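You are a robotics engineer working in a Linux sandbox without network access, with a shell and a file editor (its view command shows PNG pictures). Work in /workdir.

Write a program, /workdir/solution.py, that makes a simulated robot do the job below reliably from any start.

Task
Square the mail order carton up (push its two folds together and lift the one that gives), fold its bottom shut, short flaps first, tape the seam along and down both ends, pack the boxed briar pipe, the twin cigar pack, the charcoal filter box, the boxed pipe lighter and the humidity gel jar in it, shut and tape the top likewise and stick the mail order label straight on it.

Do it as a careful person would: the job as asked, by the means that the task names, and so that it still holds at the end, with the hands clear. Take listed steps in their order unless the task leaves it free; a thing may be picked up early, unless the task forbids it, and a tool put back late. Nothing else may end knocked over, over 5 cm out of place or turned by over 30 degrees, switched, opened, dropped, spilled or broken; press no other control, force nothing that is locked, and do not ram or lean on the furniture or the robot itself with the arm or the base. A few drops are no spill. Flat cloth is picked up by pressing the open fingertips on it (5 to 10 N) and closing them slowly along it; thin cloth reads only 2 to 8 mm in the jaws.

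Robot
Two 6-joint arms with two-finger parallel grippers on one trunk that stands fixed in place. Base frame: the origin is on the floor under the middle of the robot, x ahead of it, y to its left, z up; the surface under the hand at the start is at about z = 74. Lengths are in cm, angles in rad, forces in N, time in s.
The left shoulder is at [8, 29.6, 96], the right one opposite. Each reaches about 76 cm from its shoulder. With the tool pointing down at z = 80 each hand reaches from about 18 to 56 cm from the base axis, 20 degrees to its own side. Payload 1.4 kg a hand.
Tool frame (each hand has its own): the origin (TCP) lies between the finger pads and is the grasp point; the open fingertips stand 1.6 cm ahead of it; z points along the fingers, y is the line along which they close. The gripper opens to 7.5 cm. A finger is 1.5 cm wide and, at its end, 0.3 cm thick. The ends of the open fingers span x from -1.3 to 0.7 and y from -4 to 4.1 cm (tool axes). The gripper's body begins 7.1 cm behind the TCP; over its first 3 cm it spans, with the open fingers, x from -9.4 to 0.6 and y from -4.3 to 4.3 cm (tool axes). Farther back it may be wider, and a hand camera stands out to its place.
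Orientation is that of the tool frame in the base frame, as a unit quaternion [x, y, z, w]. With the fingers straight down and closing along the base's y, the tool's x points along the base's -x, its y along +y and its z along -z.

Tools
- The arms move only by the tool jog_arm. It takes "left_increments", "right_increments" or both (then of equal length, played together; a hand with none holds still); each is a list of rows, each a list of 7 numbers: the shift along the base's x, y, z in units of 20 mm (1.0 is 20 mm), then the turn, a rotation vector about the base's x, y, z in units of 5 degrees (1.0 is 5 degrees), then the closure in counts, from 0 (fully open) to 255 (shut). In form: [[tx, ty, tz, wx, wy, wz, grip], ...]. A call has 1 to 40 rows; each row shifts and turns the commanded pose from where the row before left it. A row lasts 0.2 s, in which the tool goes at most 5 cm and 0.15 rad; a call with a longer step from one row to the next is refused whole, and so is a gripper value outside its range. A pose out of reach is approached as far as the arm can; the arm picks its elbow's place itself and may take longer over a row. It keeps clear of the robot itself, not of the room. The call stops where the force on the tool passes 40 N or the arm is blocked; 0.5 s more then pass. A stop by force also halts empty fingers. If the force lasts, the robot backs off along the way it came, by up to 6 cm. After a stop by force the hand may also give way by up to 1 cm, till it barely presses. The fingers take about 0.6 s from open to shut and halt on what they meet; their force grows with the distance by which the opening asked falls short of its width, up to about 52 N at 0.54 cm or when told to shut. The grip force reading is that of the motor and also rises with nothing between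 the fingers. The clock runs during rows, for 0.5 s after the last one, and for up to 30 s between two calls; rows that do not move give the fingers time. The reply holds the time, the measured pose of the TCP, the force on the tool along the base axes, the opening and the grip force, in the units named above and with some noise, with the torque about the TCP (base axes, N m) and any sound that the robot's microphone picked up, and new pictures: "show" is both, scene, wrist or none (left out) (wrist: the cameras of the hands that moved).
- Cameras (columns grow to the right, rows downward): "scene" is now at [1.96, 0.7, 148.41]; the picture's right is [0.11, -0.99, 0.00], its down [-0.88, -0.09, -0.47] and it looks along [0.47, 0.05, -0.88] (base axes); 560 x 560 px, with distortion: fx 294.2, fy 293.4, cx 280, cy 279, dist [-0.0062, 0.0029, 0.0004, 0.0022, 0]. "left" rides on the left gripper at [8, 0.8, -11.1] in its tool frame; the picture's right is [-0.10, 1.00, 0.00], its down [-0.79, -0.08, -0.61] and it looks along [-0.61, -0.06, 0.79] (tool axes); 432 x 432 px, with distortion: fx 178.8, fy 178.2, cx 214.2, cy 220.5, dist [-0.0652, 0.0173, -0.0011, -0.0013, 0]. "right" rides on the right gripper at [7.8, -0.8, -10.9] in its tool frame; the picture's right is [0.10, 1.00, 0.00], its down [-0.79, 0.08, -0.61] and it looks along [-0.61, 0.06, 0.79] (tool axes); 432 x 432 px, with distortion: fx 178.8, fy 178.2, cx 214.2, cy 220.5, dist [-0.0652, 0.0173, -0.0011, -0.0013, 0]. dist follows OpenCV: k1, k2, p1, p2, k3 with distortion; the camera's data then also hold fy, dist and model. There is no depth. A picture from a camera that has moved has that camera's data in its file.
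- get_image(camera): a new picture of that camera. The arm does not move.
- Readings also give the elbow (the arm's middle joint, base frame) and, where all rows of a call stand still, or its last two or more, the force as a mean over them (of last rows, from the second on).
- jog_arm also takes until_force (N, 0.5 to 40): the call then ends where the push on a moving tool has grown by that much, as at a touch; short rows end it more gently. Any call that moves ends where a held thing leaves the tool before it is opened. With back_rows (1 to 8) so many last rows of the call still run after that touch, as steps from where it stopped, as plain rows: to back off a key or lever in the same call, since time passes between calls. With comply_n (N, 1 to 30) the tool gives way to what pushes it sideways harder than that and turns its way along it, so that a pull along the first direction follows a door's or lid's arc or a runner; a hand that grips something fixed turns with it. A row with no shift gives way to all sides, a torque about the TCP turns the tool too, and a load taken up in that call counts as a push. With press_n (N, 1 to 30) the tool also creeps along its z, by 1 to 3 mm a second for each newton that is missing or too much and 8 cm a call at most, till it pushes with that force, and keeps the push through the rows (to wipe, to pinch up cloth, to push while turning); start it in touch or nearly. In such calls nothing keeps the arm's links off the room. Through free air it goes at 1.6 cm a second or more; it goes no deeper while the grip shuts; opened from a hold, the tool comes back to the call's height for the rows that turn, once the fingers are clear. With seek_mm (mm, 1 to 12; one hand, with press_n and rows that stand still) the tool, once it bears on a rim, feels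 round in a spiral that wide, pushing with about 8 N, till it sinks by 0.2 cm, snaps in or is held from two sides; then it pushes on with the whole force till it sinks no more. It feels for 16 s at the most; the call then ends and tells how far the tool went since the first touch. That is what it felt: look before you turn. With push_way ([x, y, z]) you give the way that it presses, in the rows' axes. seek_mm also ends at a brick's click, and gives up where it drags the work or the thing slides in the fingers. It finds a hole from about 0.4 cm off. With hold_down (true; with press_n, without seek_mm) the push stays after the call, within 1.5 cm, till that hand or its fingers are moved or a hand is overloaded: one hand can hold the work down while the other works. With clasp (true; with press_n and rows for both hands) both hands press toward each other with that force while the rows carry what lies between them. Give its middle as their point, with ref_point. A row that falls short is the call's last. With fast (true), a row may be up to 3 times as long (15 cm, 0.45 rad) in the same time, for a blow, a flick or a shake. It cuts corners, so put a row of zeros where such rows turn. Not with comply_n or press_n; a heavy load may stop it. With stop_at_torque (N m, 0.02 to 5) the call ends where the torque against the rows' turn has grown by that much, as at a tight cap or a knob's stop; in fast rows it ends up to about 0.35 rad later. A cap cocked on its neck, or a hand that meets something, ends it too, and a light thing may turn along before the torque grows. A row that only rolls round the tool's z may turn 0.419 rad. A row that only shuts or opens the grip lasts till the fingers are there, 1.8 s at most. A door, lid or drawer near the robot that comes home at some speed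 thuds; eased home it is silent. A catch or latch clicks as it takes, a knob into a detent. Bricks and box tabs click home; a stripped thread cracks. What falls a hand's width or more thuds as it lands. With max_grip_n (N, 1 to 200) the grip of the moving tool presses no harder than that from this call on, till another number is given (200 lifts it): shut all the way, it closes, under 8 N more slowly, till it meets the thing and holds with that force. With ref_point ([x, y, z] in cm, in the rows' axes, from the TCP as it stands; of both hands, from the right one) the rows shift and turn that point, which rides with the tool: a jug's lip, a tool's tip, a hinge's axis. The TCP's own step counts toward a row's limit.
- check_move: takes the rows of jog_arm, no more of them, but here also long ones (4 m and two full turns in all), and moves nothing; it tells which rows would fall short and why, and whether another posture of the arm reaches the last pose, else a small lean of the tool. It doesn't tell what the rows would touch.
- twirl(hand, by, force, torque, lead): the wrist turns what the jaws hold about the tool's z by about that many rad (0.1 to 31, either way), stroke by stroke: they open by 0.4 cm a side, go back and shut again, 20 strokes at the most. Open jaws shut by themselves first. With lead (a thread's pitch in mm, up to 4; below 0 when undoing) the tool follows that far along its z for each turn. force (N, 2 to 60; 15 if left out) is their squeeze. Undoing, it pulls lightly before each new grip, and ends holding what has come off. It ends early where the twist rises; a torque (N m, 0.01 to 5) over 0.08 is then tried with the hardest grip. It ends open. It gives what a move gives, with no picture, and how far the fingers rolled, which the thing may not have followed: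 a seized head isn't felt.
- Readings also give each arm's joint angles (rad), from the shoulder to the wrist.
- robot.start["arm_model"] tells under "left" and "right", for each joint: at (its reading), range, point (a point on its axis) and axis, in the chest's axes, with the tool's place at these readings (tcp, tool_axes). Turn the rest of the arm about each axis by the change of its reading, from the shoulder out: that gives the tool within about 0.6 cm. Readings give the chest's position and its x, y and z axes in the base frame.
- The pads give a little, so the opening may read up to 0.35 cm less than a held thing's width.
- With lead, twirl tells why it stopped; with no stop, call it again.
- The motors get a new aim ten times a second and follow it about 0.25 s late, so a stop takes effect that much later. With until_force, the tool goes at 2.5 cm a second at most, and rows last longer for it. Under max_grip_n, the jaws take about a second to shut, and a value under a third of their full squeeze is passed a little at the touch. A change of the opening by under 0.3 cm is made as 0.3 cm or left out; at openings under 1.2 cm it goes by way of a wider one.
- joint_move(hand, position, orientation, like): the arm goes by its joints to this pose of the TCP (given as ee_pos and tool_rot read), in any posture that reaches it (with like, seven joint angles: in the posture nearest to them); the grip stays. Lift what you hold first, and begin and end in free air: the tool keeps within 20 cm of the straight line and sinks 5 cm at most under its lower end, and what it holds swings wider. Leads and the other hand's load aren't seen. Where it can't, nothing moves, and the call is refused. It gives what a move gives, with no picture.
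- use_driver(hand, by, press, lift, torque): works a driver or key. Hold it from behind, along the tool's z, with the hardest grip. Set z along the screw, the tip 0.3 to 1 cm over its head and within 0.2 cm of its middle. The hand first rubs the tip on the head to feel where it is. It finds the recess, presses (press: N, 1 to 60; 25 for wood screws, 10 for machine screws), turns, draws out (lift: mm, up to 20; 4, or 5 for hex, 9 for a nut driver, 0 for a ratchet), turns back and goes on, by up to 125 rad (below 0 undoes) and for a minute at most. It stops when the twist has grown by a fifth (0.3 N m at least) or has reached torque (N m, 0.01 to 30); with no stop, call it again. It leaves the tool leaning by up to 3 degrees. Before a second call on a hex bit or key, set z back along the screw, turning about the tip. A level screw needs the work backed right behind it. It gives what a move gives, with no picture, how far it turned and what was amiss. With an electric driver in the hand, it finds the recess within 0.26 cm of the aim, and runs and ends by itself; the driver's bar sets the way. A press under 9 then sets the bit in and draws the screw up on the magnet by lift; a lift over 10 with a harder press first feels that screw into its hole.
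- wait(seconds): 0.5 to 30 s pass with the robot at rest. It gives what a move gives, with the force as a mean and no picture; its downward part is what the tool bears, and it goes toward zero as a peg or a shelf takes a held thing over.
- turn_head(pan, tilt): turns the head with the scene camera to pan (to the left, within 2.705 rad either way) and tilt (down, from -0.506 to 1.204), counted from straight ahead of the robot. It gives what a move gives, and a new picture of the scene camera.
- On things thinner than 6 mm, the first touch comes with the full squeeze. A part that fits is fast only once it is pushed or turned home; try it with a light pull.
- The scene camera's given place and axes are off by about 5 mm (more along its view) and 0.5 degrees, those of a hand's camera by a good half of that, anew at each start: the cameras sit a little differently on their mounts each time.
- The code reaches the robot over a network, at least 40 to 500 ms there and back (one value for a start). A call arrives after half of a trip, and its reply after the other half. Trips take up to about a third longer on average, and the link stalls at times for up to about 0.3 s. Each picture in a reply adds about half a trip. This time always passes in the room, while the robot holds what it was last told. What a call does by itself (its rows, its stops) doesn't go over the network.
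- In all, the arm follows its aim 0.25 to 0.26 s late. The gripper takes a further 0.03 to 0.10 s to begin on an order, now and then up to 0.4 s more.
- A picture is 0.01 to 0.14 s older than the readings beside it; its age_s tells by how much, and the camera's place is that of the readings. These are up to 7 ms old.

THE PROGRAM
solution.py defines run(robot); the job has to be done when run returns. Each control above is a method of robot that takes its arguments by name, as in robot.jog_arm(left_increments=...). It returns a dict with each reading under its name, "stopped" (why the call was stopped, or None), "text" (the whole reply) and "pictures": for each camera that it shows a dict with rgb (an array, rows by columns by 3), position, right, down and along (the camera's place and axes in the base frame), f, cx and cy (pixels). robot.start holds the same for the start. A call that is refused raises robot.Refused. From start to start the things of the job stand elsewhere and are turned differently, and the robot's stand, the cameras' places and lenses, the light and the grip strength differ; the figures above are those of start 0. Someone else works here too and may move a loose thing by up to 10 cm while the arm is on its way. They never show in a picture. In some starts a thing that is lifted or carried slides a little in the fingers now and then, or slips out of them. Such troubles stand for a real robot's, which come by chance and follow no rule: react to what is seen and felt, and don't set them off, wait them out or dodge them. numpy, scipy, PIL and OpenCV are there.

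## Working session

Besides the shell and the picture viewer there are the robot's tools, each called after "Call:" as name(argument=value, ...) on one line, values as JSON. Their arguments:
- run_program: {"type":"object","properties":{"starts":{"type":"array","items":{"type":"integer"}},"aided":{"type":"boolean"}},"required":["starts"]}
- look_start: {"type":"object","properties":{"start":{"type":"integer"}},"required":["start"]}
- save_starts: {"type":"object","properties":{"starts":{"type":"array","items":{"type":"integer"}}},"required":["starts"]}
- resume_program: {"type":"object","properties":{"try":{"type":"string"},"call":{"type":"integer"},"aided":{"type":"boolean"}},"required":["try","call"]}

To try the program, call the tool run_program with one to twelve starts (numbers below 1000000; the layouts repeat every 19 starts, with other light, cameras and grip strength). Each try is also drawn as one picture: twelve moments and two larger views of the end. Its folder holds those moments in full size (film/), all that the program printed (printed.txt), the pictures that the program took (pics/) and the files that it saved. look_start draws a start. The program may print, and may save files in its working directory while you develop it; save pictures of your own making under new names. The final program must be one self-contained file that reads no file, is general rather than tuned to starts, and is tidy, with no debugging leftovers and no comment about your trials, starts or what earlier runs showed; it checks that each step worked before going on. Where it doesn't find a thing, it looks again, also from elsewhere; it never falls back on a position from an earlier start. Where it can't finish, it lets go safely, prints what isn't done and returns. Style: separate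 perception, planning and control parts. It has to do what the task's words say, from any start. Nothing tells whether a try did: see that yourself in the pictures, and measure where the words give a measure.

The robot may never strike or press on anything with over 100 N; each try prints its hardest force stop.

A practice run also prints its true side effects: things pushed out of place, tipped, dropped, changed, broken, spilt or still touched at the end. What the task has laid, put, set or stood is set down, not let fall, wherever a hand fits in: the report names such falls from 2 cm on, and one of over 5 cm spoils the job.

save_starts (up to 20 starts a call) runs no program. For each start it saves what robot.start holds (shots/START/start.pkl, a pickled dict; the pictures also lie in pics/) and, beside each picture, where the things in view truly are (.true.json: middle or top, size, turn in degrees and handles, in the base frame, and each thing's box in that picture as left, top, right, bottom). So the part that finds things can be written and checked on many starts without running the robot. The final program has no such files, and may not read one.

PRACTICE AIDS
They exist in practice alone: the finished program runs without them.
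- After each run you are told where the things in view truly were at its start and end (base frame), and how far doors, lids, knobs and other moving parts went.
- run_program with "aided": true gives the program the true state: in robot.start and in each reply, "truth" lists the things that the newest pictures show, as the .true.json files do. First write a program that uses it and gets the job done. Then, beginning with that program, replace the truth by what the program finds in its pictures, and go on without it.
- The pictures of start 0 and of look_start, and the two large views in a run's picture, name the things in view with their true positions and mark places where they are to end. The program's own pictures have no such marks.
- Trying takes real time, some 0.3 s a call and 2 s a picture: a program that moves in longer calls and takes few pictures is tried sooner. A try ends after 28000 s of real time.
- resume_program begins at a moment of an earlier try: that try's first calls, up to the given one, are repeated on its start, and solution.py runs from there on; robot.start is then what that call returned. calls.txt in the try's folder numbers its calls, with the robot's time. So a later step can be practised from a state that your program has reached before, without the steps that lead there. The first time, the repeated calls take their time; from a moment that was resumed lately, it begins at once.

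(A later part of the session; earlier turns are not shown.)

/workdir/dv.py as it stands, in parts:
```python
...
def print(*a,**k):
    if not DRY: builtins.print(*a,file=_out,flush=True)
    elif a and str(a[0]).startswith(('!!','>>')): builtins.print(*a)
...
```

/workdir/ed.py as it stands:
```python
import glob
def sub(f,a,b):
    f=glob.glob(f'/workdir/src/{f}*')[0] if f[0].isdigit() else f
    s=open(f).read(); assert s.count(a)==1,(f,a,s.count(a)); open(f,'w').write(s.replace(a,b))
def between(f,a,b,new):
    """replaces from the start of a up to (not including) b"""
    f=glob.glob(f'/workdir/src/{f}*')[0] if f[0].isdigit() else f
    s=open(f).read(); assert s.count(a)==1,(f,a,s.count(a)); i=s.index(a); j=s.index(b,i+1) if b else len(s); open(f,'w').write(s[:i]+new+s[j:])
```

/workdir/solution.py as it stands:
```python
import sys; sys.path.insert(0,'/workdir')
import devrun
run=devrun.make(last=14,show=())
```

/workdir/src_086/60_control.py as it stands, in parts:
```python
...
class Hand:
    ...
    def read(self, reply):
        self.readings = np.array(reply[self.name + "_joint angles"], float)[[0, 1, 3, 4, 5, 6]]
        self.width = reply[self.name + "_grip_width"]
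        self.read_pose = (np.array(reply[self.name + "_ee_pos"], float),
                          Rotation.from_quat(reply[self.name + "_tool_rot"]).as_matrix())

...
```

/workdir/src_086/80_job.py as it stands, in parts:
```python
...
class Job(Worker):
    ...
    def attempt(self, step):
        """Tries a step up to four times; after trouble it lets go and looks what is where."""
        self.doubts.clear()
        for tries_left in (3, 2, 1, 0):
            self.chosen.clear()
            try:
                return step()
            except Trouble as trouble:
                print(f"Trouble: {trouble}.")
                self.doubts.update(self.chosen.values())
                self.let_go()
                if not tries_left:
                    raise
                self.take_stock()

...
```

```bash
cd /workdir && sed -n '1,199p;262,336p' src/45_gestures.py
```

```text
# ======================================================================================
# Planning: gestures
# ======================================================================================

PINCH_DEPTH, PINCH_ASIDE, PINCH_UPRIGHT = 1.3, -3.0, 92
PINCH_STYLES = {"dip": (20, 28, 35, 40), "skew": (-35, -45, -25, -55, -63), "last_dip": (PINCH_UPRIGHT, 88, 84)}
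ROLLER = np.array([14.15, -5.1, 2.9])
GUN_CENTRE, GUN_WEIGHT = np.array([2.7, 0.2, 2.9]), 4.0
SLOTS = {CIGARS: (3.0, -4.0, 90, 0.7), PIPE: (-2.8, -4.0, 90, 0.7), JAR: (3.0, -8.2, 90, 3.3),
         FILTERS: (3.0, -1.4, 90, 3.3), LIGHTER: (-2.8, -2.0, 90, 4.5)}
LABEL_SPOT = (3.7, 0.0, -90, 0.3)


def on_flap(inward, half, bend, radius):
    """A point on a flap whose hinge lies `half` from the rim's middle, and the way to push it."""
    return (radius * (sind(bend) * inward + cosd(bend) * Z) - half * inward), cosd(bend) * inward - sind(bend) * Z


@functools.lru_cache(maxsize=None)
def drag(hand, flat):
    """Shut fingertips press on the flat carton, or on the top of the shut one, which then slides with them."""
    def build(ahead, aside, tilt, yaw):
        point = np.array([ahead, SIDE[hand] * aside - flat * WIDTH / 2, 0.8 if flat else 0.4])
        aim = Aim(point, rot_x(-10 * SIDE[hand]) @ rot_z(yaw) @ rot_y(-tilt) @ DOWN)
        return {"enter": [aim.moved(4 * Z), aim.moved(0.7 * Z)], "press": [aim.but(force=-8 * Z)]}

    spots = {"ahead": (0, 8, -8), "aside": (15, 18, 11 if hand == LEFT else 4)} if flat else {"ahead": (0, 4, -4), "aside": (9, 6)}
    return Gesture(hand, build, **spots, tilt=(0, 20), yaw=(0, -40, 40, -80, 80))


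@functools.lru_cache(maxsize=None)
def push_fold(hand, first=0):
    """Shut fingertips on the creases of the lying carton's folds. The right fold is the one that gives and rises.

    `first` is the angle that the walls have to begin with.
    """
    side = SIDE[hand]

    def build(lean, flip, tilt, along):
        stop = np.array([0, LENGTH / 2 + 0.2, 0.25 + 0.6 * abs(sind(lean))])
        upright = rot_y(-lean) @ DOWN @ rot_z(flip)

        def aim(angle, push=0.0):
            fold = rot_x(-angle) @ (0, -WIDTH - 0.25, -0.3) + (along, -LENGTH / 2, np.interp(angle, (12, 30), (0.8, -0.7)))
            if hand == LEFT:
                return Aim(stop, rot_x(-tilt) @ upright, force=push * unit(fold - stop) * Y - (3 + push / 8) * Z)
            axes = rot_x(np.interp(angle, (15, 40, 85, 120), (tilt, 12, 12, 32))) @ upright
            return Aim(fold, axes, force=np.interp(angle, (0, 8, 30, 50), (-1, 1, 1, 0)) * Z - push * unit(fold - stop))

        start, end = aim(first).relaxed(), aim(66).relaxed()
        return {"enter": [start.moved(side * 1.5 * Y + 5 * Z), start.moved(side * 0.8 * Y + Z)],
                "land": [aim(first).moved(side * gap * Y) for gap in (0.6, -0.7)] + [aim(first, 4), aim(first, 11)],
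                "brace": [aim(8, 11).but(force=aim(8, 11).force * (1, 1, hand == RIGHT))],
                "push": [aim(10, push) for push in (20, 26, 31, 34, 34)],
                "crack": [aim(15, 14), aim(22, 11), aim(30, 8), aim(40, 6)],
                "open": [aim(60, 5), aim(80, 4.5), aim(95, 4), aim(108, 3.5)],
                "leave": [aim(90, 1), aim(78).relaxed(), end, end.moved(side * 2 * Y + 0.7 * Z),
                          end.moved((0, 4, 4) if hand == LEFT else (0, -8, 0.7))]}

    choices = {"tilt": (45, 38), "along": (0,)} if hand == LEFT else {"tilt": (35, 25, 45), "along": (0, 2, -2.5)}
    gesture = Gesture(hand, build, lean=(0, 15, -15, 30, -30, 42), flip=(0, 180), **choices)
    return gesture.only(costs=gesture.costs + [abs(style["lean"]) / 100 + abs(style["along"]) / 20 for style in gesture.styles])


def pinch_axes(dip, skew):
    return rot_y(dip) @ frame(X, -Y) @ rot_y(skew)


def lift_flap(back, height):
    """Pinches the upper flap of the lying carton and swings it up about the edge that lies `back` from the middle."""
    edge = np.array([back, PINCH_ASIDE, 0])
    from_edge = np.array([PINCH_DEPTH - FLAP - WALL / 2 - back, 0, height])

    def build(dip, skew, last_dip):
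        def aim(angle, opening=SHUT, lift=0.0):
            point = edge + rot_y(angle) @ (from_edge + 0.8 * (angle <= dip) * X) + lift * Z
            return Aim(point, pinch_axes(np.interp(angle, (dip, 90), (dip, last_dip)), skew), opening, ref=ZERO)

        mouth = aim(0, WIDE, 0.02 * dip)
        loose = max(1.3, 0.3 + 2.6 * np.tan(np.radians(dip - 6)))
        on_edge = Aim(edge, aim(90).axes, ref=-(rot_y(90) @ from_edge) @ pinch_axes(PINCH_UPRIGHT, skew))
        return {"enter": [mouth.moved(rot_y(dip) @ (-6, 0, 0)), mouth], "hook": [aim(4, loose)],
                "raise": [aim(dip - 14, loose), aim(dip - 8), aim(dip)],
                "swing": [aim(angle, lift=4.5) for angle in np.linspace(dip, 90, 7)], "set": [on_edge.moved(2 * Z - X), on_edge, aim(90)]}

    return Gesture(RIGHT, build, **PINCH_STYLES).only("enter", "raise")


@functools.lru_cache(maxsize=None)
def hold_far_flap():
    """Where lift_flap ends, in the frame of the standing carton's rim."""
    def build(dip, skew, last_dip):
        hold = Aim(np.array([WIDTH / 2 + 0.2, PINCH_ASIDE, FLAP - PINCH_DEPTH]), pinch_axes(last_dip, skew), ref=ZERO)
        rest = hold.but(axes=pinch_axes(83, skew)).moved(-0.8 * X)
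        above = rest.but(opening=4.0).moved((0, -2, 5))
        return {"enter": [above, hold.but(opening=4.0)], "hold": [hold], "rest": [rest], "leave": [above]}

    gesture = Gesture(RIGHT, build, **PINCH_STYLES)
    return gesture.only("hold", costs=gesture.costs + [(PINCH_UPRIGHT - style["last_dip"]) / 25 for style in gesture.styles])


def fold_short_flap(hand, deepest, shear=90):
    """Folds a short flap far in, as it springs half of the way back.

    Open fingers square the walls until the flap is between them; near the held wall they shear them least.
    """
    inward, squaring = -SIDE[hand] * Y, hand == LEFT
    aside = WIDTH * np.array([(1 - sind(shear)) / 4, 0.5 * cosd(shear), 0])

    def build(lean, twist):
        def aim(bend, push=0.0, radius=7.1, opening=SHUT):
            tilt, early = np.interp(bend, (80, 135), (40, 18)), squaring * np.interp(bend, (50, 100), (1, 0))
            point, way = on_flap(inward, LENGTH / 2 + 0.2, bend, radius)
            axes = rot_z(twist - 3 * early) @ rot_y(lean * (early - 1)) @ frame(sind(tilt) * inward - cosd(tilt) * Z, -inward)
            return Aim(point + 3.5 * early * X - 0.4 * Z - 0.5 * way, axes, opening * squaring, push * way, TIP - 0.5 * X)

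        return {"enter": [aim(-20, 0, radius, WIDE).moved(aside) for radius in (12, 7.2)],
                "fold": [aim(bend, 4.0 if bend else 3.0, opening=WIDE * (bend < 45))
                         for bend in (0, 20, 38, 58, 80, (80 + deepest) / 2, deepest)],
                "leave": [aim(deepest - 25, 1), aim(70), aim(30, 0, 11)]}

    return Gesture(hand, build, lean=(8, 16, 24), twist=(0,) if squaring else (0, -15, -30, 15))


@functools.lru_cache(maxsize=None)
def pinch_near_flap(first=0):
    """Holds the near long flap by its left end, with the fingers' backs out of the far flap's way.

    The fold's moment comes with a push that keeps the carton down.
    """
    def build(skew):
        def aim(bend, opening=SHUT, out=0.0, down=0.0):
            point = on_flap(X, WIDTH / 2 + 0.15, bend, 6.3 + 0.6 * out)[0] + (LENGTH / 2 - 1.3 + out) * Y
            axes = rot_y(bend) @ frame(-Z, Y) @ rot_y(skew)
            return Aim(point, axes, opening, -down * Z, ZERO, -down * point[0] / 100 * Y)

        return {"enter": [aim(first, 5.7, 4.5), aim(first, 5.7)], "half": [aim(max(first, bend), down=5) for bend in (20, 40, 55)],
                "fold": [aim(72, down=5), aim(55, down=3)], "rest": [aim(41)], "leave": [aim(41, 3.1, 4)]}

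    return Gesture(LEFT, build, skew=(-76, -82, -70))


@functools.lru_cache(maxsize=None)
def bridge_short_flaps():
    """The fingertips hold the left short flap down and the hand's camera the right one."""
    def build(slew):
        def aim(height, push=0.0):
            axes = rot_z(slew) @ frame(sind(56) * Y - cosd(56) * Z, -Z)
            tip = Aim(np.array([5.3 + 0.09 * slew, 7.4, height]), axes, ref=TIP + 0.6 * X)
            return tip.about(np.array([5.2, 0, -4.5])).but(force=-push * Z)

        return {"enter": [aim(12), aim(6)], "press": [aim(2, 6), aim(0, 9)], "leave": [aim(4), aim(12)]}

    return Gesture(RIGHT, build, slew=(-10, -4))


@functools.lru_cache(maxsize=None)
def draw_far_flap():
    """The outer face of the shut fingers draws the far long flap toward the robot."""
    def build(skew, along):
        def aim(bend, push, tilt, depth, gap=0.0):
            way = rot_y(-max(tilt + 10, bend - 12)) @ -X
            point = on_flap(-X, WIDTH / 2 + 0.15, bend, FLAP)[0] + along * Y - gap * way
            return Aim(point, pinch_axes(90 - tilt, skew), SHUT, push * way, TIP + (-0.3, 0.3 + 0.27 * depth, -depth))

        start = aim(-5, 0, 35, 3, gap=2)
        return {"enter": [start.moved(4 * Z), start],
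                "fold": [aim(10, 7, 35, 2.6), aim(28, 9, 35, 2), *(aim(bend, 9, 30, 1.4) for bend in (45, 60, 73, 86))],
                "leave": [aim(60, 2, 30, 1.4), aim(40, 0, 30, 1.5, gap=2.5)]}

    return Gesture(RIGHT, build, skew=(0, -15, -30), along=(-2.5, -5, -7.5))


def pressing_axes(tilt, lean, slew):
    return rot_z(slew) @ rot_x(-lean) @ frame(-sind(tilt) * X - cosd(tilt) * Z, Z)


@functools.lru_cache(maxsize=None)
def press_long_flaps():
    """The fingers' slanted backs hold both long flaps shut.

    They slide along the seam as they sink, so that the flaps' edges do not catch on them.
    """
    def build(lean, slew):
        def aim(ahead, left, height, push=0.0):
            axes = pressing_axes(np.interp(height, (2, 5), (31, 40)), lean, slew)
            return Aim(np.array([ahead, left, height]), axes, SHUT, -push * Z, np.array([-1.9, 0, 0.5]))

        return {"enter": [aim(-3.6, 2, 11.5), aim(-3.6, 2, 8)],
                "press": [aim(-3.8, 4, 5.3, 6), aim(-4, 5.7, 3.2, 13), aim(-3.3, 6.5, 1, 18), aim(-2.6, 6.5, 0.5, 20)],
                "leave": [aim(-2.6, 6.5, 0.7), aim(-1, 6.5, 3.5)]}

    return Gesture(LEFT, build, lean=(20, 12, 28), slew=(0, -10, 10))


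@functools.lru_cache(maxsize=None)
def steady_carton():
    """Shut fingertips press the closed carton onto the table, so that it stands the tape gun's push."""
    def build(lean, slew, tilt, left):
            return Aim(point, axes, SHUT, push * (0.06 * Z - side * Y))

        return {"enter": [aim(-5.5, 21, gap=3), aim(-5.5, 14, gap=2)],
                "lift": [aim(-5.5, 14), aim(-5.5, 14, 10), aim(-5.5, 21.5, 10)],
                "lower": [aim(-6.5, 21.5, 10), aim(-6.5, 18, 10), aim(-3, 17, 10), aim(0.4, 14.6, 10)],
                "leave": [aim(0.4, 14.4), aim(0.4, 14.6, gap=2), aim(0.4, 20, gap=4)]}

    return Gesture(hand, build, lean=(0, 15, 30, -15, 45, 60), flip=(0, 180), twist=(0, 18, -18), tilt=(27, 20))


@functools.lru_cache(maxsize=None)
def grasp(hand, name, level=True):
    """Takes a good across its width. Unless `level`, the jaws may lean, which reaches farther."""
    length, width, height = SHAPES[name].size

    def build(tilt, shift, roll, yaw):
        low = max(0.5 + 0.9 * abs(sind(tilt)) + 3.5 * abs(sind(roll)), height - 2.8)
        aim = Aim(np.array([0, 0, low]), rot_z(yaw) @ rot_x(roll) @ rot_y(tilt) @ DOWN, min(width + 2 + abs(roll) / 15, WIDE)).about(0.6 * Z)
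        aim = aim.but(point=np.array([shift, 0, aim.point[2]]))
        depth = WALL + FLAP + 2 - SLOTS[name][3]
        return {"enter": [aim.moved(5.5 * Z), aim], "carry": [aim.but(opening=SHUT).moved(depth * Z)],
                "set": [aim.but(opening=width + 0.9).moved(up * Z) for up in np.linspace(depth, 0, 5)]}

    gesture = Gesture(hand, build, tilt=(0, 10, -10, 20, -20, 30, -30, 42, -42),
                      shift=(0, 2, -2, 4, -4) if length > 10 else (0,),
                      roll=(0,) if level or name == JAR else (0, 10, -10, 18, -18),
                      yaw=range(0, 360, 30 if name == JAR else 180))
    return gesture.only(costs=np.array([abs(s["tilt"]) / 200 + abs(s["shift"]) / 25 + abs(s["roll"]) / 40 for s in gesture.styles]))


@functools.lru_cache(maxsize=None)
def look_down():
    """Holds the left hand's camera over a place at the height of the carton's rim."""
    def build(tilt, yaw):
        return {"enter": [Aim(np.array([0, 0, 22.0]), rot_z(yaw) @ rot_y(-tilt) @ DOWN, WIDE, ref=np.array([8, 0.8, -11.1]))
                          .moved(-tilt / 8 * Z)]}

    return Gesture(LEFT, build, tilt=(10, 20, 0), yaw=(-45, -90, 0, -135))


def rake(hand, depth, height):
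    """Shut fingers reach over a good that lies too far off, and draw it nearer."""
    def build(tilt, flip):
        axes = rot_y(-tilt) @ DOWN @ rot_z(flip)
        start = Aim(np.array([depth + 1.2 + 1.3 * np.tan(np.radians(tilt + 15)), 0, height - 1.1]), axes)
        return {"enter": [start.moved(4 * Z - 3 * X), start.moved(2 * Z), start], "draw": [start.moved(-8 * X)],
                "leave": [start.moved(5 * Z - 7 * X)]}

    return Gesture(hand, build, tilt=(25, 35, 45, 52), flip=(90, -90))


@functools.lru_cache(maxsize=None)
def carry_label():
    """Peels the label off by its free end and lays it down; told in the frame of the label's middle.

    Its glue holds on to the lower finger, so the upper finger pins it down while the jaws open.
    """
    def build(skew, steep, flip):
        def aim(ahead, height, dip, opening=SHUT):
            return Aim(np.array([ahead - 3.6, 0, height]), rot_y(dip) @ rot_z(skew) @ frame(X, -cosd(flip) * Y), opening)

        def pin(ahead, opening, push=8.0, height=0.3):
            return aim(ahead, height, 93, opening).but(ref=TIP - cosd(flip) * opening / 2 * Y, force=-push * Z)

        mouth = aim(0, 0.2, steep, 7.4 * sind(steep))
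        return {"enter": [mouth.moved(rot_y(steep) @ (-4.6, 0, 0)), mouth],
                "peel": [aim(ahead, height, steep + 5) for ahead, height in ((0.7, 2.3), (1.8, 4.3), (3, 6.3), (4, 8.3), (5, 11.3))],
                "lay": [aim(0, 8, 25), aim(0.4, 4, 33), aim(0, 1.6, 33)],
                "pin": [aim(0.3, 1.2, 65), pin(0.6, SHUT, 0, 1.0), pin(1.8, 1.4, 0, 1.0), pin(1.8, 1.4), pin(3, 4), pin(4, WIDE)],
                "rub": [pin(8.8, WIDE), pin(-1.8, WIDE), pin(-1.8, WIDE, 0)], "leave": [pin(-1.8, WIDE, 0, 4)]}

    gesture = Gesture(RIGHT, build, skew=(25, 12, 0, 38, -15), steep=(30, 38, 45), flip=(0, 180))
    return gesture.only(costs=gesture.costs + [(style["steep"] - 30) / 50 for style in gesture.styles])
```

```bash
cd /workdir && cat src/50_layout.py
```

```text
# ======================================================================================
# Planning: the layout of the work
# ======================================================================================

BOTTOM, TOP = "bottom", "top"
CLOSED, AJAR = (90, 90, 90, 90), (37, 86, 44, 86)
OPENED_SHEAR = 48
# The carton slides into its taping place as its long flaps are pressed shut.
PRESSING_OFFSET = {BOTTOM: (2.2, -2.0, 6), TOP: (0.5, -0.8, 2)}
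DEEPEST_FOLD, SPRING_BACK = {BOTTOM: 140, TOP: 110}, 0.53
ORIGIN = Place(0, 0, 0, 0)
BLOCK = corners((-WIDTH / 2, WIDTH / 2), (-LENGTH / 2, LENGTH / 2), (0, WALL + FLAP))
LYING_BLOCK = corners((-WALL / 2 - FLAP, WALL / 2), (-LENGTH / 2, LENGTH / 2), (0, WIDTH))


def standing(place, end):
    """The square carton that stands with the given end up and open."""
    return Carton(place, lower=CLOSED if end == TOP else (0, 0, 0, 0))


@functools.lru_cache(maxsize=None)
def slot_grasp(name):
    """The left hand's grasps, each at the cost of fitting the hand into the carton at the good's slot."""
    gesture, carton = grasp(LEFT, name), standing(ORIGIN, TOP)
    balls, rooms = hand_balls(SIDE[LEFT], SHAPES[name].size[1] + 1), []
    for style in range(len(gesture.ways)):
        aims = gesture.way(style, ORIGIN.sub(*SLOTS[name]))["set"]
        rooms.append((gaps(np.array([aim.tcp + balls[:, :3] @ aim.axes.T for aim in aims]), carton.solids) - balls[:, 3]).min())
    return gesture.only(costs=gesture.costs + shortfall(np.array(rooms) + 0.3, 1.0))


def packing_grasp(name, arm, carton):
    """The grasps with which a good can be set into its slot, and for each how the good is turned there."""
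    gesture, slot = grasp(LEFT, name), carton.place.sub(*SLOTS[name])
    turns = np.unique([style["yaw"] for style in gesture.styles])
    costs = np.array([gesture.only("set").rate(arm, slot.sub(yaw=yaw), TRUNK, carton.solids) for yaw in turns])
    return gesture.only("enter", costs=costs.min(0) * (1 + 4 * (costs.min(0) > costs.min() + 1))), turns[costs.argmin(0)]


def flap_lift(carton):
    """The gesture that stands the lying carton up, its frame, and that frame's offset from the new place."""
    back, height = carton.height - WALL / 2, WIDTH * sind(carton.shear) + 1.5 * BOARD
    return lift_flap(back, height), carton.place.sub(left=-WIDTH * cosd(carton.shear)), WIDTH / 2 + 0.2 - back - height


def beside_tape_gun(gesture, arms, rim):
    """A gesture of the left hand, at the cost of staying clear of the gun's run. Arms that push need more room."""
    run, pressing = run_tape(), gesture is press_long_flaps()
    early = [("press", 1.0, ("enter", "first wall", "first half"))]
    late = [("enter", 2.5, ("second half",)), ("press", 4.5, ("second edge", "second wall", "cut", "leave"))]
    for part, margin, meanwhile in early if pressing else late:
        centres, radii = run.only(*meanwhile).swept(arms[RIGHT], rim, 0)
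        gesture = gesture.only("enter", costs=gesture.only(part).rate(arms[LEFT], rim, other=(centres, radii + margin * (radii > 0))))
    return gesture


def near(place):
    return lambda spot: norm(spot.at() - place.at()) / 60 + abs(spot.yaw - place.yaw) / 200


class Layout:
    """Where the carton is opened, set up, folded, taped and laid down, and the room that this takes."""

    def __init__(self, world, arms):
        self.world, self.arms = world, arms
        self.setting, self.folding, self.taping, self.berths, self.busy = {}, {}, {}, {}, []
        for end in (BOTTOM, TOP):
            rim = (0, 0, 0, standing(ORIGIN, end).height)
            gestures = [hold_far_flap().only("rest"), pinch_near_flap(), fold_short_flap(RIGHT, DEEPEST_FOLD[end]),
                        bridge_short_flaps(), draw_far_flap()]
            self.folding[end] = self.reserve([BLOCK], range(0, 31, 5), [(gesture, rim) for gesture in gestures])
            demands = [(hold_far_flap(), rim), (fold_short_flap(LEFT, DEEPEST_FOLD[end]), rim)]
            demands += [(slot_grasp(name).only("set"), slot) for name, slot in SLOTS.items() if end == TOP]
            self.setting[end] = self.reserve([BLOCK], range(-30, 31, 5), demands, bias=near(self.folding[end]))
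            before = (*PRESSING_OFFSET[end], rim[3])
            demands = [(pinch_near_flap().only("rest", "leave"), before), (press_long_flaps(), before),
                       *((run_tape(), np.add(rim, (0, 0, turned, 0))) for turned in (0, 5 if end == BOTTOM else 2))]
            demands += {BOTTOM: [(tongs(hand).only("enter"), ()) for hand in SIDE],
                        TOP: [(carry_label().only("lay", "rub"), np.add(rim, LABEL_SPOT))]}[end]
            blocks = [BLOCK, *ORIGIN.sub(*PRESSING_OFFSET[end]).put([BLOCK])]
            self.taping[end] = self.reserve(blocks, range(40, 59 if end == BOTTOM else 62, 3), demands, functools.partial(self.steadying, end), bias=self.crossing)
        lift = self.lift_to_setting(Carton(ORIGIN, lying=True, lower=CLOSED), TOP)
        demands = [(tongs(hand).only("lower", costs=tongs(hand).only("enter").rate(arms[hand], self.taping[BOTTOM])), ())
                   for hand in SIDE] + [(lift, ())]
        self.lying = self.reserve([LYING_BLOCK], range(-10, 41, 10), demands, bias=near(self.taping[BOTTOM].toward(self.setting[TOP], 0.5)))
        self.opening = self.reserve_for_opening(world.places[FLAT])
        for name in (CIGARS, PIPE):
            self.berths[name] = self.reserve_berth(name)

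    @property
    def packing_block(self):
        return self.setting[TOP].put([BLOCK])

    def crossing(self, spot):
        """The cost of a seam that points at the left arm, so that the tape gun ends its run there."""
        return 1.2 * shortfall(spot.local(self.arms[LEFT].shoulder)[0] + 4, 20)

    def steadying(self, end, spot):
        return beside_tape_gun(steady_carton(), self.arms, standing(spot.sub(yaw=-3), end).rim).costs.min()

    def room_for_goods(self, spots):
        return TABLE_SIZE[1] / 2 - self.world.table.local(np.array([spot.at() for spot in spots]))[:, 1]

    def reserve(self, blocks, yaws, demands, extra=None, support=None, bias=None):
        spots, obstacles = spots_around(np.arange(34, 52, 2), np.arange(-24, 13, 2), yaws), self.world.obstacles(but=(FLAT, *GOODS))
        costs = footing(self.world, spots, blocks, obstacles, support=support)
        for name in GOODS:
            costs += [0.15 * (gaps(self.world.places[name].at(), spot.put(blocks)) < 6) for spot in spots]
        costs += 0.5 * shortfall(self.room_for_goods(spots), 48)
        if bias:
            costs += [bias(spot) for spot in spots]
        place, _ = choose_place(spots, costs, demands, self.arms, obstacles, extra)
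        self.keep_clear(place.put(blocks), [(gesture, place.sub(*offset)) for gesture, offset in demands])
        return place

    def lift_to_setting(self, carton, end):
        """The lift of the lying carton, at the cost of setting it down in its place."""
        rim, obstacles = standing(self.setting[end], end).rim, self.world.obstacles(but=(FLAT, *GOODS))
        return flap_lift(carton)[0].only(costs=hold_far_flap().rate(self.arms[RIGHT], rim, obstacles))

    def reserve_for_opening(self, flat):
        lying = Carton(ORIGIN, lying=True, shear=OPENED_SHEAR)
        lift, (_, start, ahead) = self.lift_to_setting(lying, BOTTOM), flap_lift(lying)
        demands = [(push_fold(hand).only("enter", "brace", "crack", "open", "leave"), ()) for hand in SIDE] + [(lift, tuple(start))]
        sheet, back = SHAPES[FLAT].bounds, lying.height - WALL / 2
        obstacles, near_by = self.world.obstacles(but=(FLAT, *GOODS)), self.world.bounds(but=(FLAT, *GOODS))

        def on_the_way(spot):
            stations = [flat.toward(spot, part) for part in np.linspace(0, 1, 7)]
            costs = [np.max([drag(hand, True).rate(self.arms[hand], station, obstacles) for station in stations[::3]], 0) for hand in SIDE]
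            return np.min(costs, 1).sum() + 2 * shortfall(min(gaps(*station.put([filled(sheet, 1.5)]), near_by).min() for station in stations[1:]), 1.0)

        place = self.reserve(sheet, range(-30, 21, 5), demands, on_the_way, corners((-6, back), (-12, 12), (0,)), bias=near(flat))
        edge = corners((back - 6, back), (-LENGTH / 2, LENGTH), (3, 5))
        sweep = [place.sub(*start).toward(self.setting[BOTTOM].sub(ahead), part).put([edge])[0] for part in np.linspace(0.2, 1, 5)]
        self.keep_clear(sweep + flat.toward(place, 0.5).put(sheet) + self.setting[BOTTOM].sub(left=5).put([BLOCK]))
        return place

    def keep_clear(self, boxes, gestures=()):
        points = filled(boxes, 2.5)
        self.busy.append(np.c_[points, np.full(len(points), 1.0)])
        for gesture, place in gestures:
            arm = self.arms[gesture.hand]
            style = gesture.rate(arm, place, self.world.obstacles(but=(FLAT, *GOODS))).argmin()
            self.busy.append(np.c_[gesture.swept(arm, place, style)])

    def staging_spots(self, name):
        spots = spots_around(np.arange(20, 68, 2.5), np.arange(4, 62, 2.5), (0,) if name == JAR else range(-90, 90, 30))
        return [spot for spot in spots if self.world.room_on_table(spot.at()) > 3]

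    def reserve_berth(self, name):
        """Keeps room for a long box, from where it can be packed."""
        spots, obstacles = [self.world.places[name]] + self.staging_spots(name), self.world.obstacles(but=(FLAT, *GOODS))
        costs = 3 * self.hindrance(name, spots) + footing(self.world, spots, SHAPES[name].bounds, obstacles)
        costs[1:] += 0.3 + self.room_for_goods(spots[1:]) / 100
        return choose_place(spots, costs, [(self.grasp_for_packing(name), ())], self.arms, obstacles + self.packing_block)[0]

    def hindrance(self, name, spots):
        """How much a good is in the way of the work, or of another good's berth, on each spot."""
        berths = [filled(spot.put(SHAPES[other].bounds), 2.5) for other, spot in self.berths.items() if other != name]
        balls = np.vstack(self.busy + [np.pad(points, ((0, 0), (0, 1))) for points in berths])
        balls = balls[balls[:, 2] - balls[:, 3] < TABLE_Z + 7]
        return np.array([shortfall((gaps(balls[:, :3], spot.put(SHAPES[name].bounds)) - balls[:, 3]).min(), 3.0) for spot in spots])

    def grasp_for_packing(self, name):
        return packing_grasp(name, self.arms[LEFT], standing(self.setting[TOP], TOP))[0]

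    def is_aside(self, name):
        return self.hindrance(name, [self.world.places[name]])[0] < 0.4

    def is_handy(self, name):
        """Whether a good can be packed from where it lies."""
        gesture, obstacles = self.grasp_for_packing(name), self.world.obstacles(but=(FLAT, name)) + self.packing_block
        return gesture.rate(self.arms[LEFT], self.world.places[name], obstacles).min() < gesture.costs.min() + 0.7

    def plan_shift(self, name, gesture, spots, costs, next_gesture, slack=DOABLE, reserved=()):
        """A spot to which the gesture can carry a thing, and at which the next gesture is done well."""
        arm, obstacles = self.arms[gesture.hand], self.world.obstacles(but=(name,), carton=True)
        taken = gesture.only(costs=gesture.rate(arm, self.world.places[name], obstacles))
        if taken.costs.min() > DOABLE:
            return None
        obstacles = self.world.obstacles(but=(name, FLAT)) if spots[0].z > TABLE_Z else [*obstacles, *reserved]
        costs = costs + footing(self.world, spots, SHAPES[name].bounds, obstacles, room=3.2)
        spot, cost = choose_place(spots, costs, [(taken, ()), (next_gesture, ())], self.arms, obstacles)
        if cost > taken.costs.min() + next_gesture.costs.min() + slack:
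            return None
        return gesture.only(costs=gesture.rate(arm, spot, obstacles)), spot

    def plan_staging(self, name):
        """Puts a good aside, if the carton is still flat, and best where it is handy for packing."""
        place, take, early = self.world.places[name], grasp(LEFT, name, level=False).only("enter"), FLAT in self.world.places
        spots = self.staging_spots(name)
        costs = 3 * early * self.hindrance(name, spots) + [norm(spot.at() - place.at()) / 300 for spot in spots]
        wishes = [(self.grasp_for_packing(name), 0.9 if early else DOABLE, self.packing_block)]
        if early and not self.is_aside(name):
            slack = 3 * self.hindrance(name, [place])[0]
            wishes += [(take, min(slack, 1.5), self.packing_block), (take, slack)]
        return next(filter(None, (self.plan_shift(name, take, spots, costs, *wish) for wish in wishes)), None)

    def plan_handover(self, name):
        """The right hand lays a good on the flat carton, within the left one's reach."""
        if FLAT not in self.world.places:
            return None
        spots = spots_around(range(-4, 9, 3), range(-10, 9, 3), (0,) if name == JAR else range(-90, 90, 30))
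        spots = [self.world.places[FLAT].sub(*spot, up=0.9) for spot in spots]
        return self.plan_shift(name, grasp(RIGHT, name, level=False).only("enter"), spots, 0, grasp(LEFT, name).only("enter"))

    def is_in_reach(self, name):
        obstacles = self.world.obstacles(but=(name,), carton=True)
        return grasp(LEFT, name, level=False).only("enter").rate(self.arms[LEFT], self.world.places[name], obstacles).min() < DOABLE

    def plan_rake(self, name):
        """The gesture that draws a good nearer, and its frame."""
        place, plans = self.world.places[name], []
        for hand, turned in itertools.product(SIDE, range(-45, 46, 15)):
            toward = replace(place, yaw=heading(place.at() - self.arms[hand].shoulder) + turned)
            length, width, height = SHAPES[name].size
            askew = 0 if name == JAR else toward.yaw - place.yaw
            gesture = rake(hand, 0.5 / max(abs(cosd(askew)) / length, abs(sind(askew)) / width), height)
            cost = gesture.rate(self.arms[hand], toward, self.world.obstacles(but=(name,), carton=True)).min()
            drawn = [Place(*(toward.at(-way)[:2]), place.yaw) for way in (2, 4)]
            cost += 0.1 * footing(self.world, drawn, SHAPES[name].bounds, self.world.obstacles(but=(name,)), room=1).sum()
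            plans.append((cost + 0.5 * abs(cosd(askew)) + 0.3 * (hand == RIGHT), gesture, toward))
        return min(plans, key=lambda plan: plan[0])[1:]

    def better_place(self, yaws, gestures, offset, movers):
        """A place that suits gestures at an offset from the rim so much better that it pays to move the carton; or None."""
        carton, obstacles = self.world.carton, self.world.obstacles()
        rim = np.array([0, 0, 0, carton.height])
        spots = spots_around(np.arange(34, 52, 2), np.arange(-30, 13, 2), yaws)
        costs = footing(self.world, spots, [BLOCK], obstacles) + [near(carton.place)(spot) for spot in spots]
        demands = [(gesture, rim + offset) for gesture in gestures]
        demands += [(mover.only(costs=mover.rate(self.arms[mover.hand], carton.rim)), rim) for mover in movers]
        spot, cost = choose_place(spots, costs, demands, self.arms, obstacles)
        staying = sum(gesture.rate(self.arms[gesture.hand], carton.rim.sub(*offset), obstacles).min() for gesture in gestures)
        return spot if cost + 0.4 < staying else None

    def hold_for_gliding(self, place, upright=False):
        """A hold on the far flap by which the carton can be drawn to a place."""
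        hold, rim = hold_far_flap(), replace(place, z=self.world.carton.rim.z)
        costs = hold.only("rest").rate(self.arms[RIGHT], rim, self.world.obstacles())
        return hold.only("enter", costs=costs + [3 * upright * (style["last_dip"] < 86) for style in hold.styles])

    def plan_squaring(self, end):
        """The first short flap gets past the held flap only if that stands upright."""
        gestures = self.hold_for_gliding(self.folding[end], upright=True), fold_short_flap(LEFT, DEEPEST_FOLD[end])
        return self.better_place(range(-20, 31, 5), gestures, (0, 0, 0, 0), [hold_far_flap().only("rest")])

    def plan_labelling(self, peeling):
        """`peeling` are the costs of the ways to hold the label."""
        laying = carry_label().only("lay", "rub", costs=peeling)
        return self.better_place(range(30, 106, 5), [laying], LABEL_SPOT, [drag(hand, False) for hand in SIDE])

    def plan_gun_turn(self):
        """Turns the gun so that the hand can take it as it has to for taping."""
        gun = self.world.places[GUN]
        spots = spots_around(gun.x + np.arange(-12, 7, 2), gun.y + np.arange(-10, 9, 2), gun.yaw + np.arange(0, 91, 6))
        away = np.array([norm(spot.at() - gun.at()) / 60 + (spot.yaw - gun.yaw) / 300 for spot in spots])
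        return self.plan_shift(GUN, take_gun(False), spots, away + self.hindrance(GUN, spots), take_gun(True))
```

```bash
cd /workdir && cat > e.py <<'EOF'
from ed import *
sub('80','Tries a step up to four times;','Tries a step up to five times;')
sub('80','for tries_left in (3, 2, 1, 0):','for tries_left in reversed(range(5)):')
EOF
python3 e.py && cat src/*.py > solution.py && python3 -c "
import ast,sys
s=open('solution.py').read(); ast.parse(s); print(len(s), s.count('\n'))
import solution" && (python3 -m pyflakes solution.py 2>&1 | head); grep -n "open(" solution.py
```

```text
135164 2712
python3.13: No module named pyflakes
```

Call:
run_program(starts=[209,210,211,212,213,214,215,216,217,218,219,220])

```text
start 209: the program ran to its end; ended at 1162 s after 498 calls; force stops 0; side effects: none; picture: runs/087_start209/film.png
truly, at the start (base frame, cm): mail order carton middle [42.8, -0.1, 74.2], turned -88.0 degrees; boxed briar pipe middle [44.4, 19.7, 75.9], turned -165.0 degrees; mail order carton inside top [38.4, -0.3, 82.8], turned -88.0 degrees; twin cigar pack middle [31.8, 36.4, 75.3], turned -160.0 degrees; charcoal filter box middle [23.6, 16.2, 75.7], turned -39.0 degrees; boxed pipe lighter middle [40.1, 27.8, 75.4], turned -156.0 degrees; humidity gel jar middle [32.1, 24.3, 75.9], turned -75.0 degrees; mail order label middle [65.2, -36.1, 81.5], turned -83.0 degrees; mail order carton back bottom flap middle [33.9, -17.4, 75.2], turned to 0.0 degrees (shut 90.0, open 0.0); mail order carton front bottom flap middle [33.4, -0.4, 74.2], turned to 0.0 degrees (shut 90.0, open 0.0); mail order carton left bottom flap middle [33.7, 3.6, 74.9], turned to 0.0 degrees (shut 90.0, open 0.0); mail order carton back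 wall middle [43.3, -17.1, 75.2], turned to 178.0 degrees (shut 90.0, open 0.0); mail order carton left wall middle [42.7, 3.9, 74.9], turned to 2.0 degrees (shut 90.0, open 0.0); mail order carton back top flap middle [52.7, -16.9, 75.2], turned to 0.0 degrees (shut 90.0, open 0.0); mail order carton front top flap middle [52.2, 0.1, 74.2], turned to 0.0 degrees (shut 90.0, open 0.0); mail order carton left top flap middle [51.7, 4.1, 74.9], turned to 0.0 degrees (shut 90.0, open 0.0)
truly, at the end (base frame, cm): mail order carton middle [47.3, -4.4, 79.2], turned -37.0 degrees; boxed briar pipe middle [43.0, -15.7, 76.6], turned 142.0 degrees; twin cigar pack middle [47.0, -11.4, 76.0], turned 143.0 degrees; charcoal filter box middle [44.9, -10.0, 79.0], turned -38.0 degrees; boxed pipe lighter middle [41.7, -14.7, 79.8], turned 142.0 degrees; humidity gel jar middle [50.3, -14.1, 79.3], turned -41.0 degrees; mail order label middle [44.4, -8.5, 84.5], turned -127.0 degrees; red tape gun middle [43.6, -55.2, 76.9], turned 22.0 degrees
truly, parts that move: mail order carton back bottom flap turns from 90 (shut) to 0 (open) degrees: 0 at the start, -3 to 90 on the way, 90 at the end; mail order carton front bottom flap turns from 90 (shut) to 0 (open) degrees: 0 at the start, -0.3 to 90.3 on the way, 90 at the end; mail order carton left bottom flap turns from 90 (shut) to 0 (open) degrees: 0 at the start, 0 to 139.3 on the way, 89.7 at the end; mail order carton back wall turns from 90 (shut) to 0 (open) degrees: 178 at the start, 70 to 178 on the way, 91.6 at the end; mail order carton left wall turns from 90 (shut) to 0 (open) degrees: 2 at the start, 2 to 110 on the way, 88.4 at the end; mail order carton back top flap turns from 90 (shut) to 0 (open) degrees: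 0 at the start, -1.1 to 90.3 on the way, 90.1 at the end; mail order carton front top flap turns from 90 (shut) to 0 (open) degrees: 0 at the start, -2.6 to 90.2 on the way, 90.2 at the end; mail order carton left top flap turns from 90 (shut) to 0 (open) degrees: 0 at the start, -1.4 to 120.5 on the way, 89.9 at the end
The carton is packed, taped and labelled.

start 210: the program ran to its end; ended at 1269 s after 513 calls; force stops 0; side effects: none; picture: runs/087_start210/film.png
truly, at the start (base frame, cm): mail order carton middle [35.7, -12.4, 74.2], turned -98.0 degrees; boxed briar pipe middle [61.5, 14.1, 75.9], turned -130.0 degrees; mail order carton inside top [31.3, -11.8, 82.8], turned -98.0 degrees; twin cigar pack middle [44.8, 16.9, 75.3], turned 67.0 degrees; charcoal filter box middle [33.7, 3.7, 75.7], turned -7.0 degrees; boxed pipe lighter middle [34.4, 25.0, 75.4], turned -48.0 degrees; humidity gel jar middle [25.3, 9.3, 75.9], turned -55.0 degrees; mail order label middle [47.4, -50.9, 81.5], turned -98.0 degrees; mail order carton back wall middle [33.3, -29.2, 75.2], turned to 178.0 degrees (shut 90.0, open 0.0); mail order carton back bottom flap middle [24.0, -27.9, 75.2], turned to 0.0 degrees (shut 90.0, open 0.0); mail order carton back top flap middle [42.6, -30.6, 75.2], turned to 0.0 degrees (shut 90.0, open 0.0); mail order carton left wall middle [36.3, -8.4, 74.9], turned to 2.0 degrees (shut 90.0, open 0.0); mail order carton front bottom flap middle [26.4, -11.1, 74.2], turned to 0.0 degrees (shut 90.0, open 0.0); mail order carton left bottom flap middle [27.4, -7.2, 74.9], turned to 0.0 degrees (shut 90.0, open 0.0); mail order carton front top flap middle [45.0, -13.7, 74.2], turned to 0.0 degrees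 (shut 90.0, open 0.0); mail order carton left top flap middle [45.2, -9.7, 74.9], turned to 0.0 degrees (shut 90.0, open 0.0)
truly, at the end (base frame, cm): mail order carton middle [49.2, -10.0, 79.2], turned -46.0 degrees; boxed briar pipe middle [43.7, -20.8, 76.6], turned 133.0 degrees; twin cigar pack middle [47.9, -17.1, 76.0], turned -47.0 degrees; charcoal filter box middle [46.2, -15.2, 79.0], turned -47.0 degrees; boxed pipe lighter middle [42.1, -19.2, 79.8], turned -46.0 degrees; humidity gel jar middle [50.9, -20.0, 79.3], turned -27.0 degrees; mail order label middle [45.2, -13.0, 84.6], turned -135.0 degrees; red tape gun middle [31.2, -63.4, 76.9], turned 3.0 degrees; mail order carton back top flap middle [40.1, -19.3, 84.3], turned to 90.2 degrees (shut 90.0, open 0.0); label feeder middle [49.9, -51.3, 77.7], turned -98.0 degrees; mail order carton back wall middle [36.9, -22.3, 79.2], turned to 91.6 degrees (shut 90.0, open 0.0)
truly, parts that move: mail order carton back wall turns from 90 (shut) to 0 (open) degrees: 178 at the start, 69.2 to 178 on the way, 91.6 at the end; mail order carton back bottom flap turns from 90 (shut) to 0 (open) degrees: 0 at the start, -5.9 to 90.1 on the way, 90 at the end; mail order carton back top flap turns from 90 (shut) to 0 (open) degrees: 0 at the start, -1.5 to 90.3 on the way, 90.2 at the end; mail order carton left wall turns from 90 (shut) to 0 (open) degrees: 2 at the start, 2 to 110.8 on the way, 88.4 at the end; mail order carton front bottom flap turns from 90 (shut) to 0 (open) degrees: 0 at the start, -0.6 to 90.3 on the way, 90 at the end; mail order carton left bottom flap turns from 90 (shut) to 0 (open) degrees: 0 at the start, 0 to 139.7 on the way, 89.7 at the end; mail order carton front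 top flap turns from 90 (shut) to 0 (open) degrees: 0 at the start, -2.5 to 90.3 on the way, 90.2 at the end; mail order carton left top flap turns from 90 (shut) to 0 (open) degrees: 0 at the start, -1.3 to 119.1 on the way, 89.9 at the end
Trouble: stopped in row 3 (left hand): the held thing left the tool; the commanded pose is now the measured one.
The carton is packed, taped and labelled.

start 211: the program ran to its end; ended at 1463 s after 620 calls; force stops 1, the hardest at 40 N; side effects: none; picture: runs/087_start211/film.png
truly, at the start (base frame, cm): mail order carton middle [47.9, -8.3, 74.2], turned -83.0 degrees; boxed briar pipe middle [69.9, 3.8, 75.9], turned -16.0 degrees; mail order carton inside top [43.5, -8.9, 82.8], turned -83.0 degrees; twin cigar pack middle [54.0, 27.5, 75.3], turned -89.0 degrees; charcoal filter box middle [52.2, 12.1, 75.7], turned -156.0 degrees; boxed pipe lighter middle [38.0, 33.1, 75.4], turned -170.0 degrees; humidity gel jar middle [42.4, 9.7, 75.9], turned 122.0 degrees; mail order label middle [70.1, -32.8, 81.5], turned -85.0 degrees; mail order carton left bottom flap middle [38.5, -5.5, 74.9], turned to 0.0 degrees (shut 90.0, open 0.0); mail order carton back bottom flap middle [40.8, -26.3, 75.2], turned to 0.0 degrees (shut 90.0, open 0.0); mail order carton left wall middle [47.4, -4.3, 74.9], turned to 2.0 degrees (shut 90.0, open 0.0); mail order carton front bottom flap middle [38.6, -9.5, 74.2], turned to 0.0 degrees (shut 90.0, open 0.0); red tape gun middle [56.3, -48.2, 76.9], turned 15.0 degrees; mail order carton left top flap middle [56.3, -3.1, 74.9], turned to 0.0 degrees (shut 90.0, open 0.0); mail order carton back wall middle [50.1, -25.1, 75.2], turned to 178.0 degrees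 (shut 90.0, open 0.0); mail order carton front top flap middle [57.2, -7.1, 74.2], turned to 0.0 degrees (shut 90.0, open 0.0)
truly, at the end (base frame, cm): mail order carton middle [54.2, -3.3, 79.2], turned -32.0 degrees; boxed briar pipe middle [51.0, -15.5, 76.6], turned -31.0 degrees; twin cigar pack middle [54.8, -10.7, 76.0], turned 145.0 degrees; charcoal filter box middle [52.4, -9.4, 79.0], turned 148.0 degrees; boxed pipe lighter middle [49.5, -14.6, 79.8], turned 148.0 degrees; humidity gel jar middle [58.0, -13.0, 79.3], turned 24.0 degrees; mail order label middle [51.3, -7.4, 84.5], turned -122.0 degrees
truly, parts that move: mail order carton left bottom flap turns from 90 (shut) to 0 (open) degrees: 0 at the start, 0 to 130.5 on the way, 89.7 at the end; mail order carton back bottom flap turns from 90 (shut) to 0 (open) degrees: 0 at the start, -6.8 to 90.3 on the way, 90 at the end; mail order carton left wall turns from 90 (shut) to 0 (open) degrees: 2 at the start, 2 to 111.2 on the way, 88.7 at the end; mail order carton front bottom flap turns from 90 (shut) to 0 (open) degrees: 0 at the start, -0.8 to 90.3 on the way, 90 at the end; mail order carton left top flap turns from 90 (shut) to 0 (open) degrees: 0 at the start, -1.6 to 118.7 on the way, 90 at the end; mail order carton back wall turns from 90 (shut) to 0 (open) degrees: 178 at the start, 68.8 to 178 on the way, 91.3 at the end; mail order carton front top flap turns from 90 (shut) to 0 (open) degrees: 0 at the start, -2.8 to 90.3 on the way, 90.3 at the end; mail order carton back top flap turns from 90 (shut) to 0 (open) degrees: 0 at the start, -1.2 to 90.3 on the way, 90.2 at the end
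Trouble: the tape does not stick.
Trouble: the top is not taped from end to end.
Trouble: stopped in row 2 (right hand): the force on the tool passed its limit at 40 N (the readings are from after the stop); the commanded pose is now the measured one.
The carton is packed, taped and labelled.

start 212: the program ran to its end; ended at 1246 s after 461 calls; force stops 0; side effects: none; picture: runs/087_start212/film.png
truly, at the start (base frame, cm): mail order carton middle [35.8, -1.9, 74.2], turned -74.0 degrees; boxed briar pipe middle [60.2, 18.3, 75.9], turned -73.0 degrees; mail order carton inside top [31.5, -3.1, 82.8], turned -74.0 degrees; twin cigar pack middle [45.4, 31.7, 75.3], turned -93.0 degrees; charcoal filter box middle [27.0, 17.0, 75.7], turned -42.0 degrees; boxed pipe lighter middle [34.5, 32.0, 75.4], turned -76.0 degrees; humidity gel jar middle [25.4, 28.4, 75.9], turned 32.0 degrees; mail order label middle [70.6, -31.0, 81.5], turned -67.0 degrees; mail order carton front bottom flap middle [26.8, -4.5, 74.2], turned to 0.0 degrees (shut 90.0, open 0.0); mail order carton left bottom flap middle [26.0, -0.6, 74.9], turned to 0.0 degrees (shut 90.0, open 0.0); mail order carton left wall middle [34.7, 2.0, 74.9], turned to 2.0 degrees (shut 90.0, open 0.0); mail order carton back bottom flap middle [31.6, -20.8, 75.2], turned to 0.0 degrees (shut 90.0, open 0.0); mail order carton left top flap middle [43.3, 4.5, 74.9], turned to 0.0 degrees (shut 90.0, open 0.0); mail order carton back wall middle [40.6, -18.2, 75.2], turned to 178.0 degrees (shut 90.0, open 0.0); mail order carton front top flap middle [44.8, 0.8, 74.2], turned to 0.0 degrees (shut 90.0, open 0.0); mail order carton back top flap middle [49.6, -15.5, 75.2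], turned to 0.0 degrees (shut 90.0, open 0.0)
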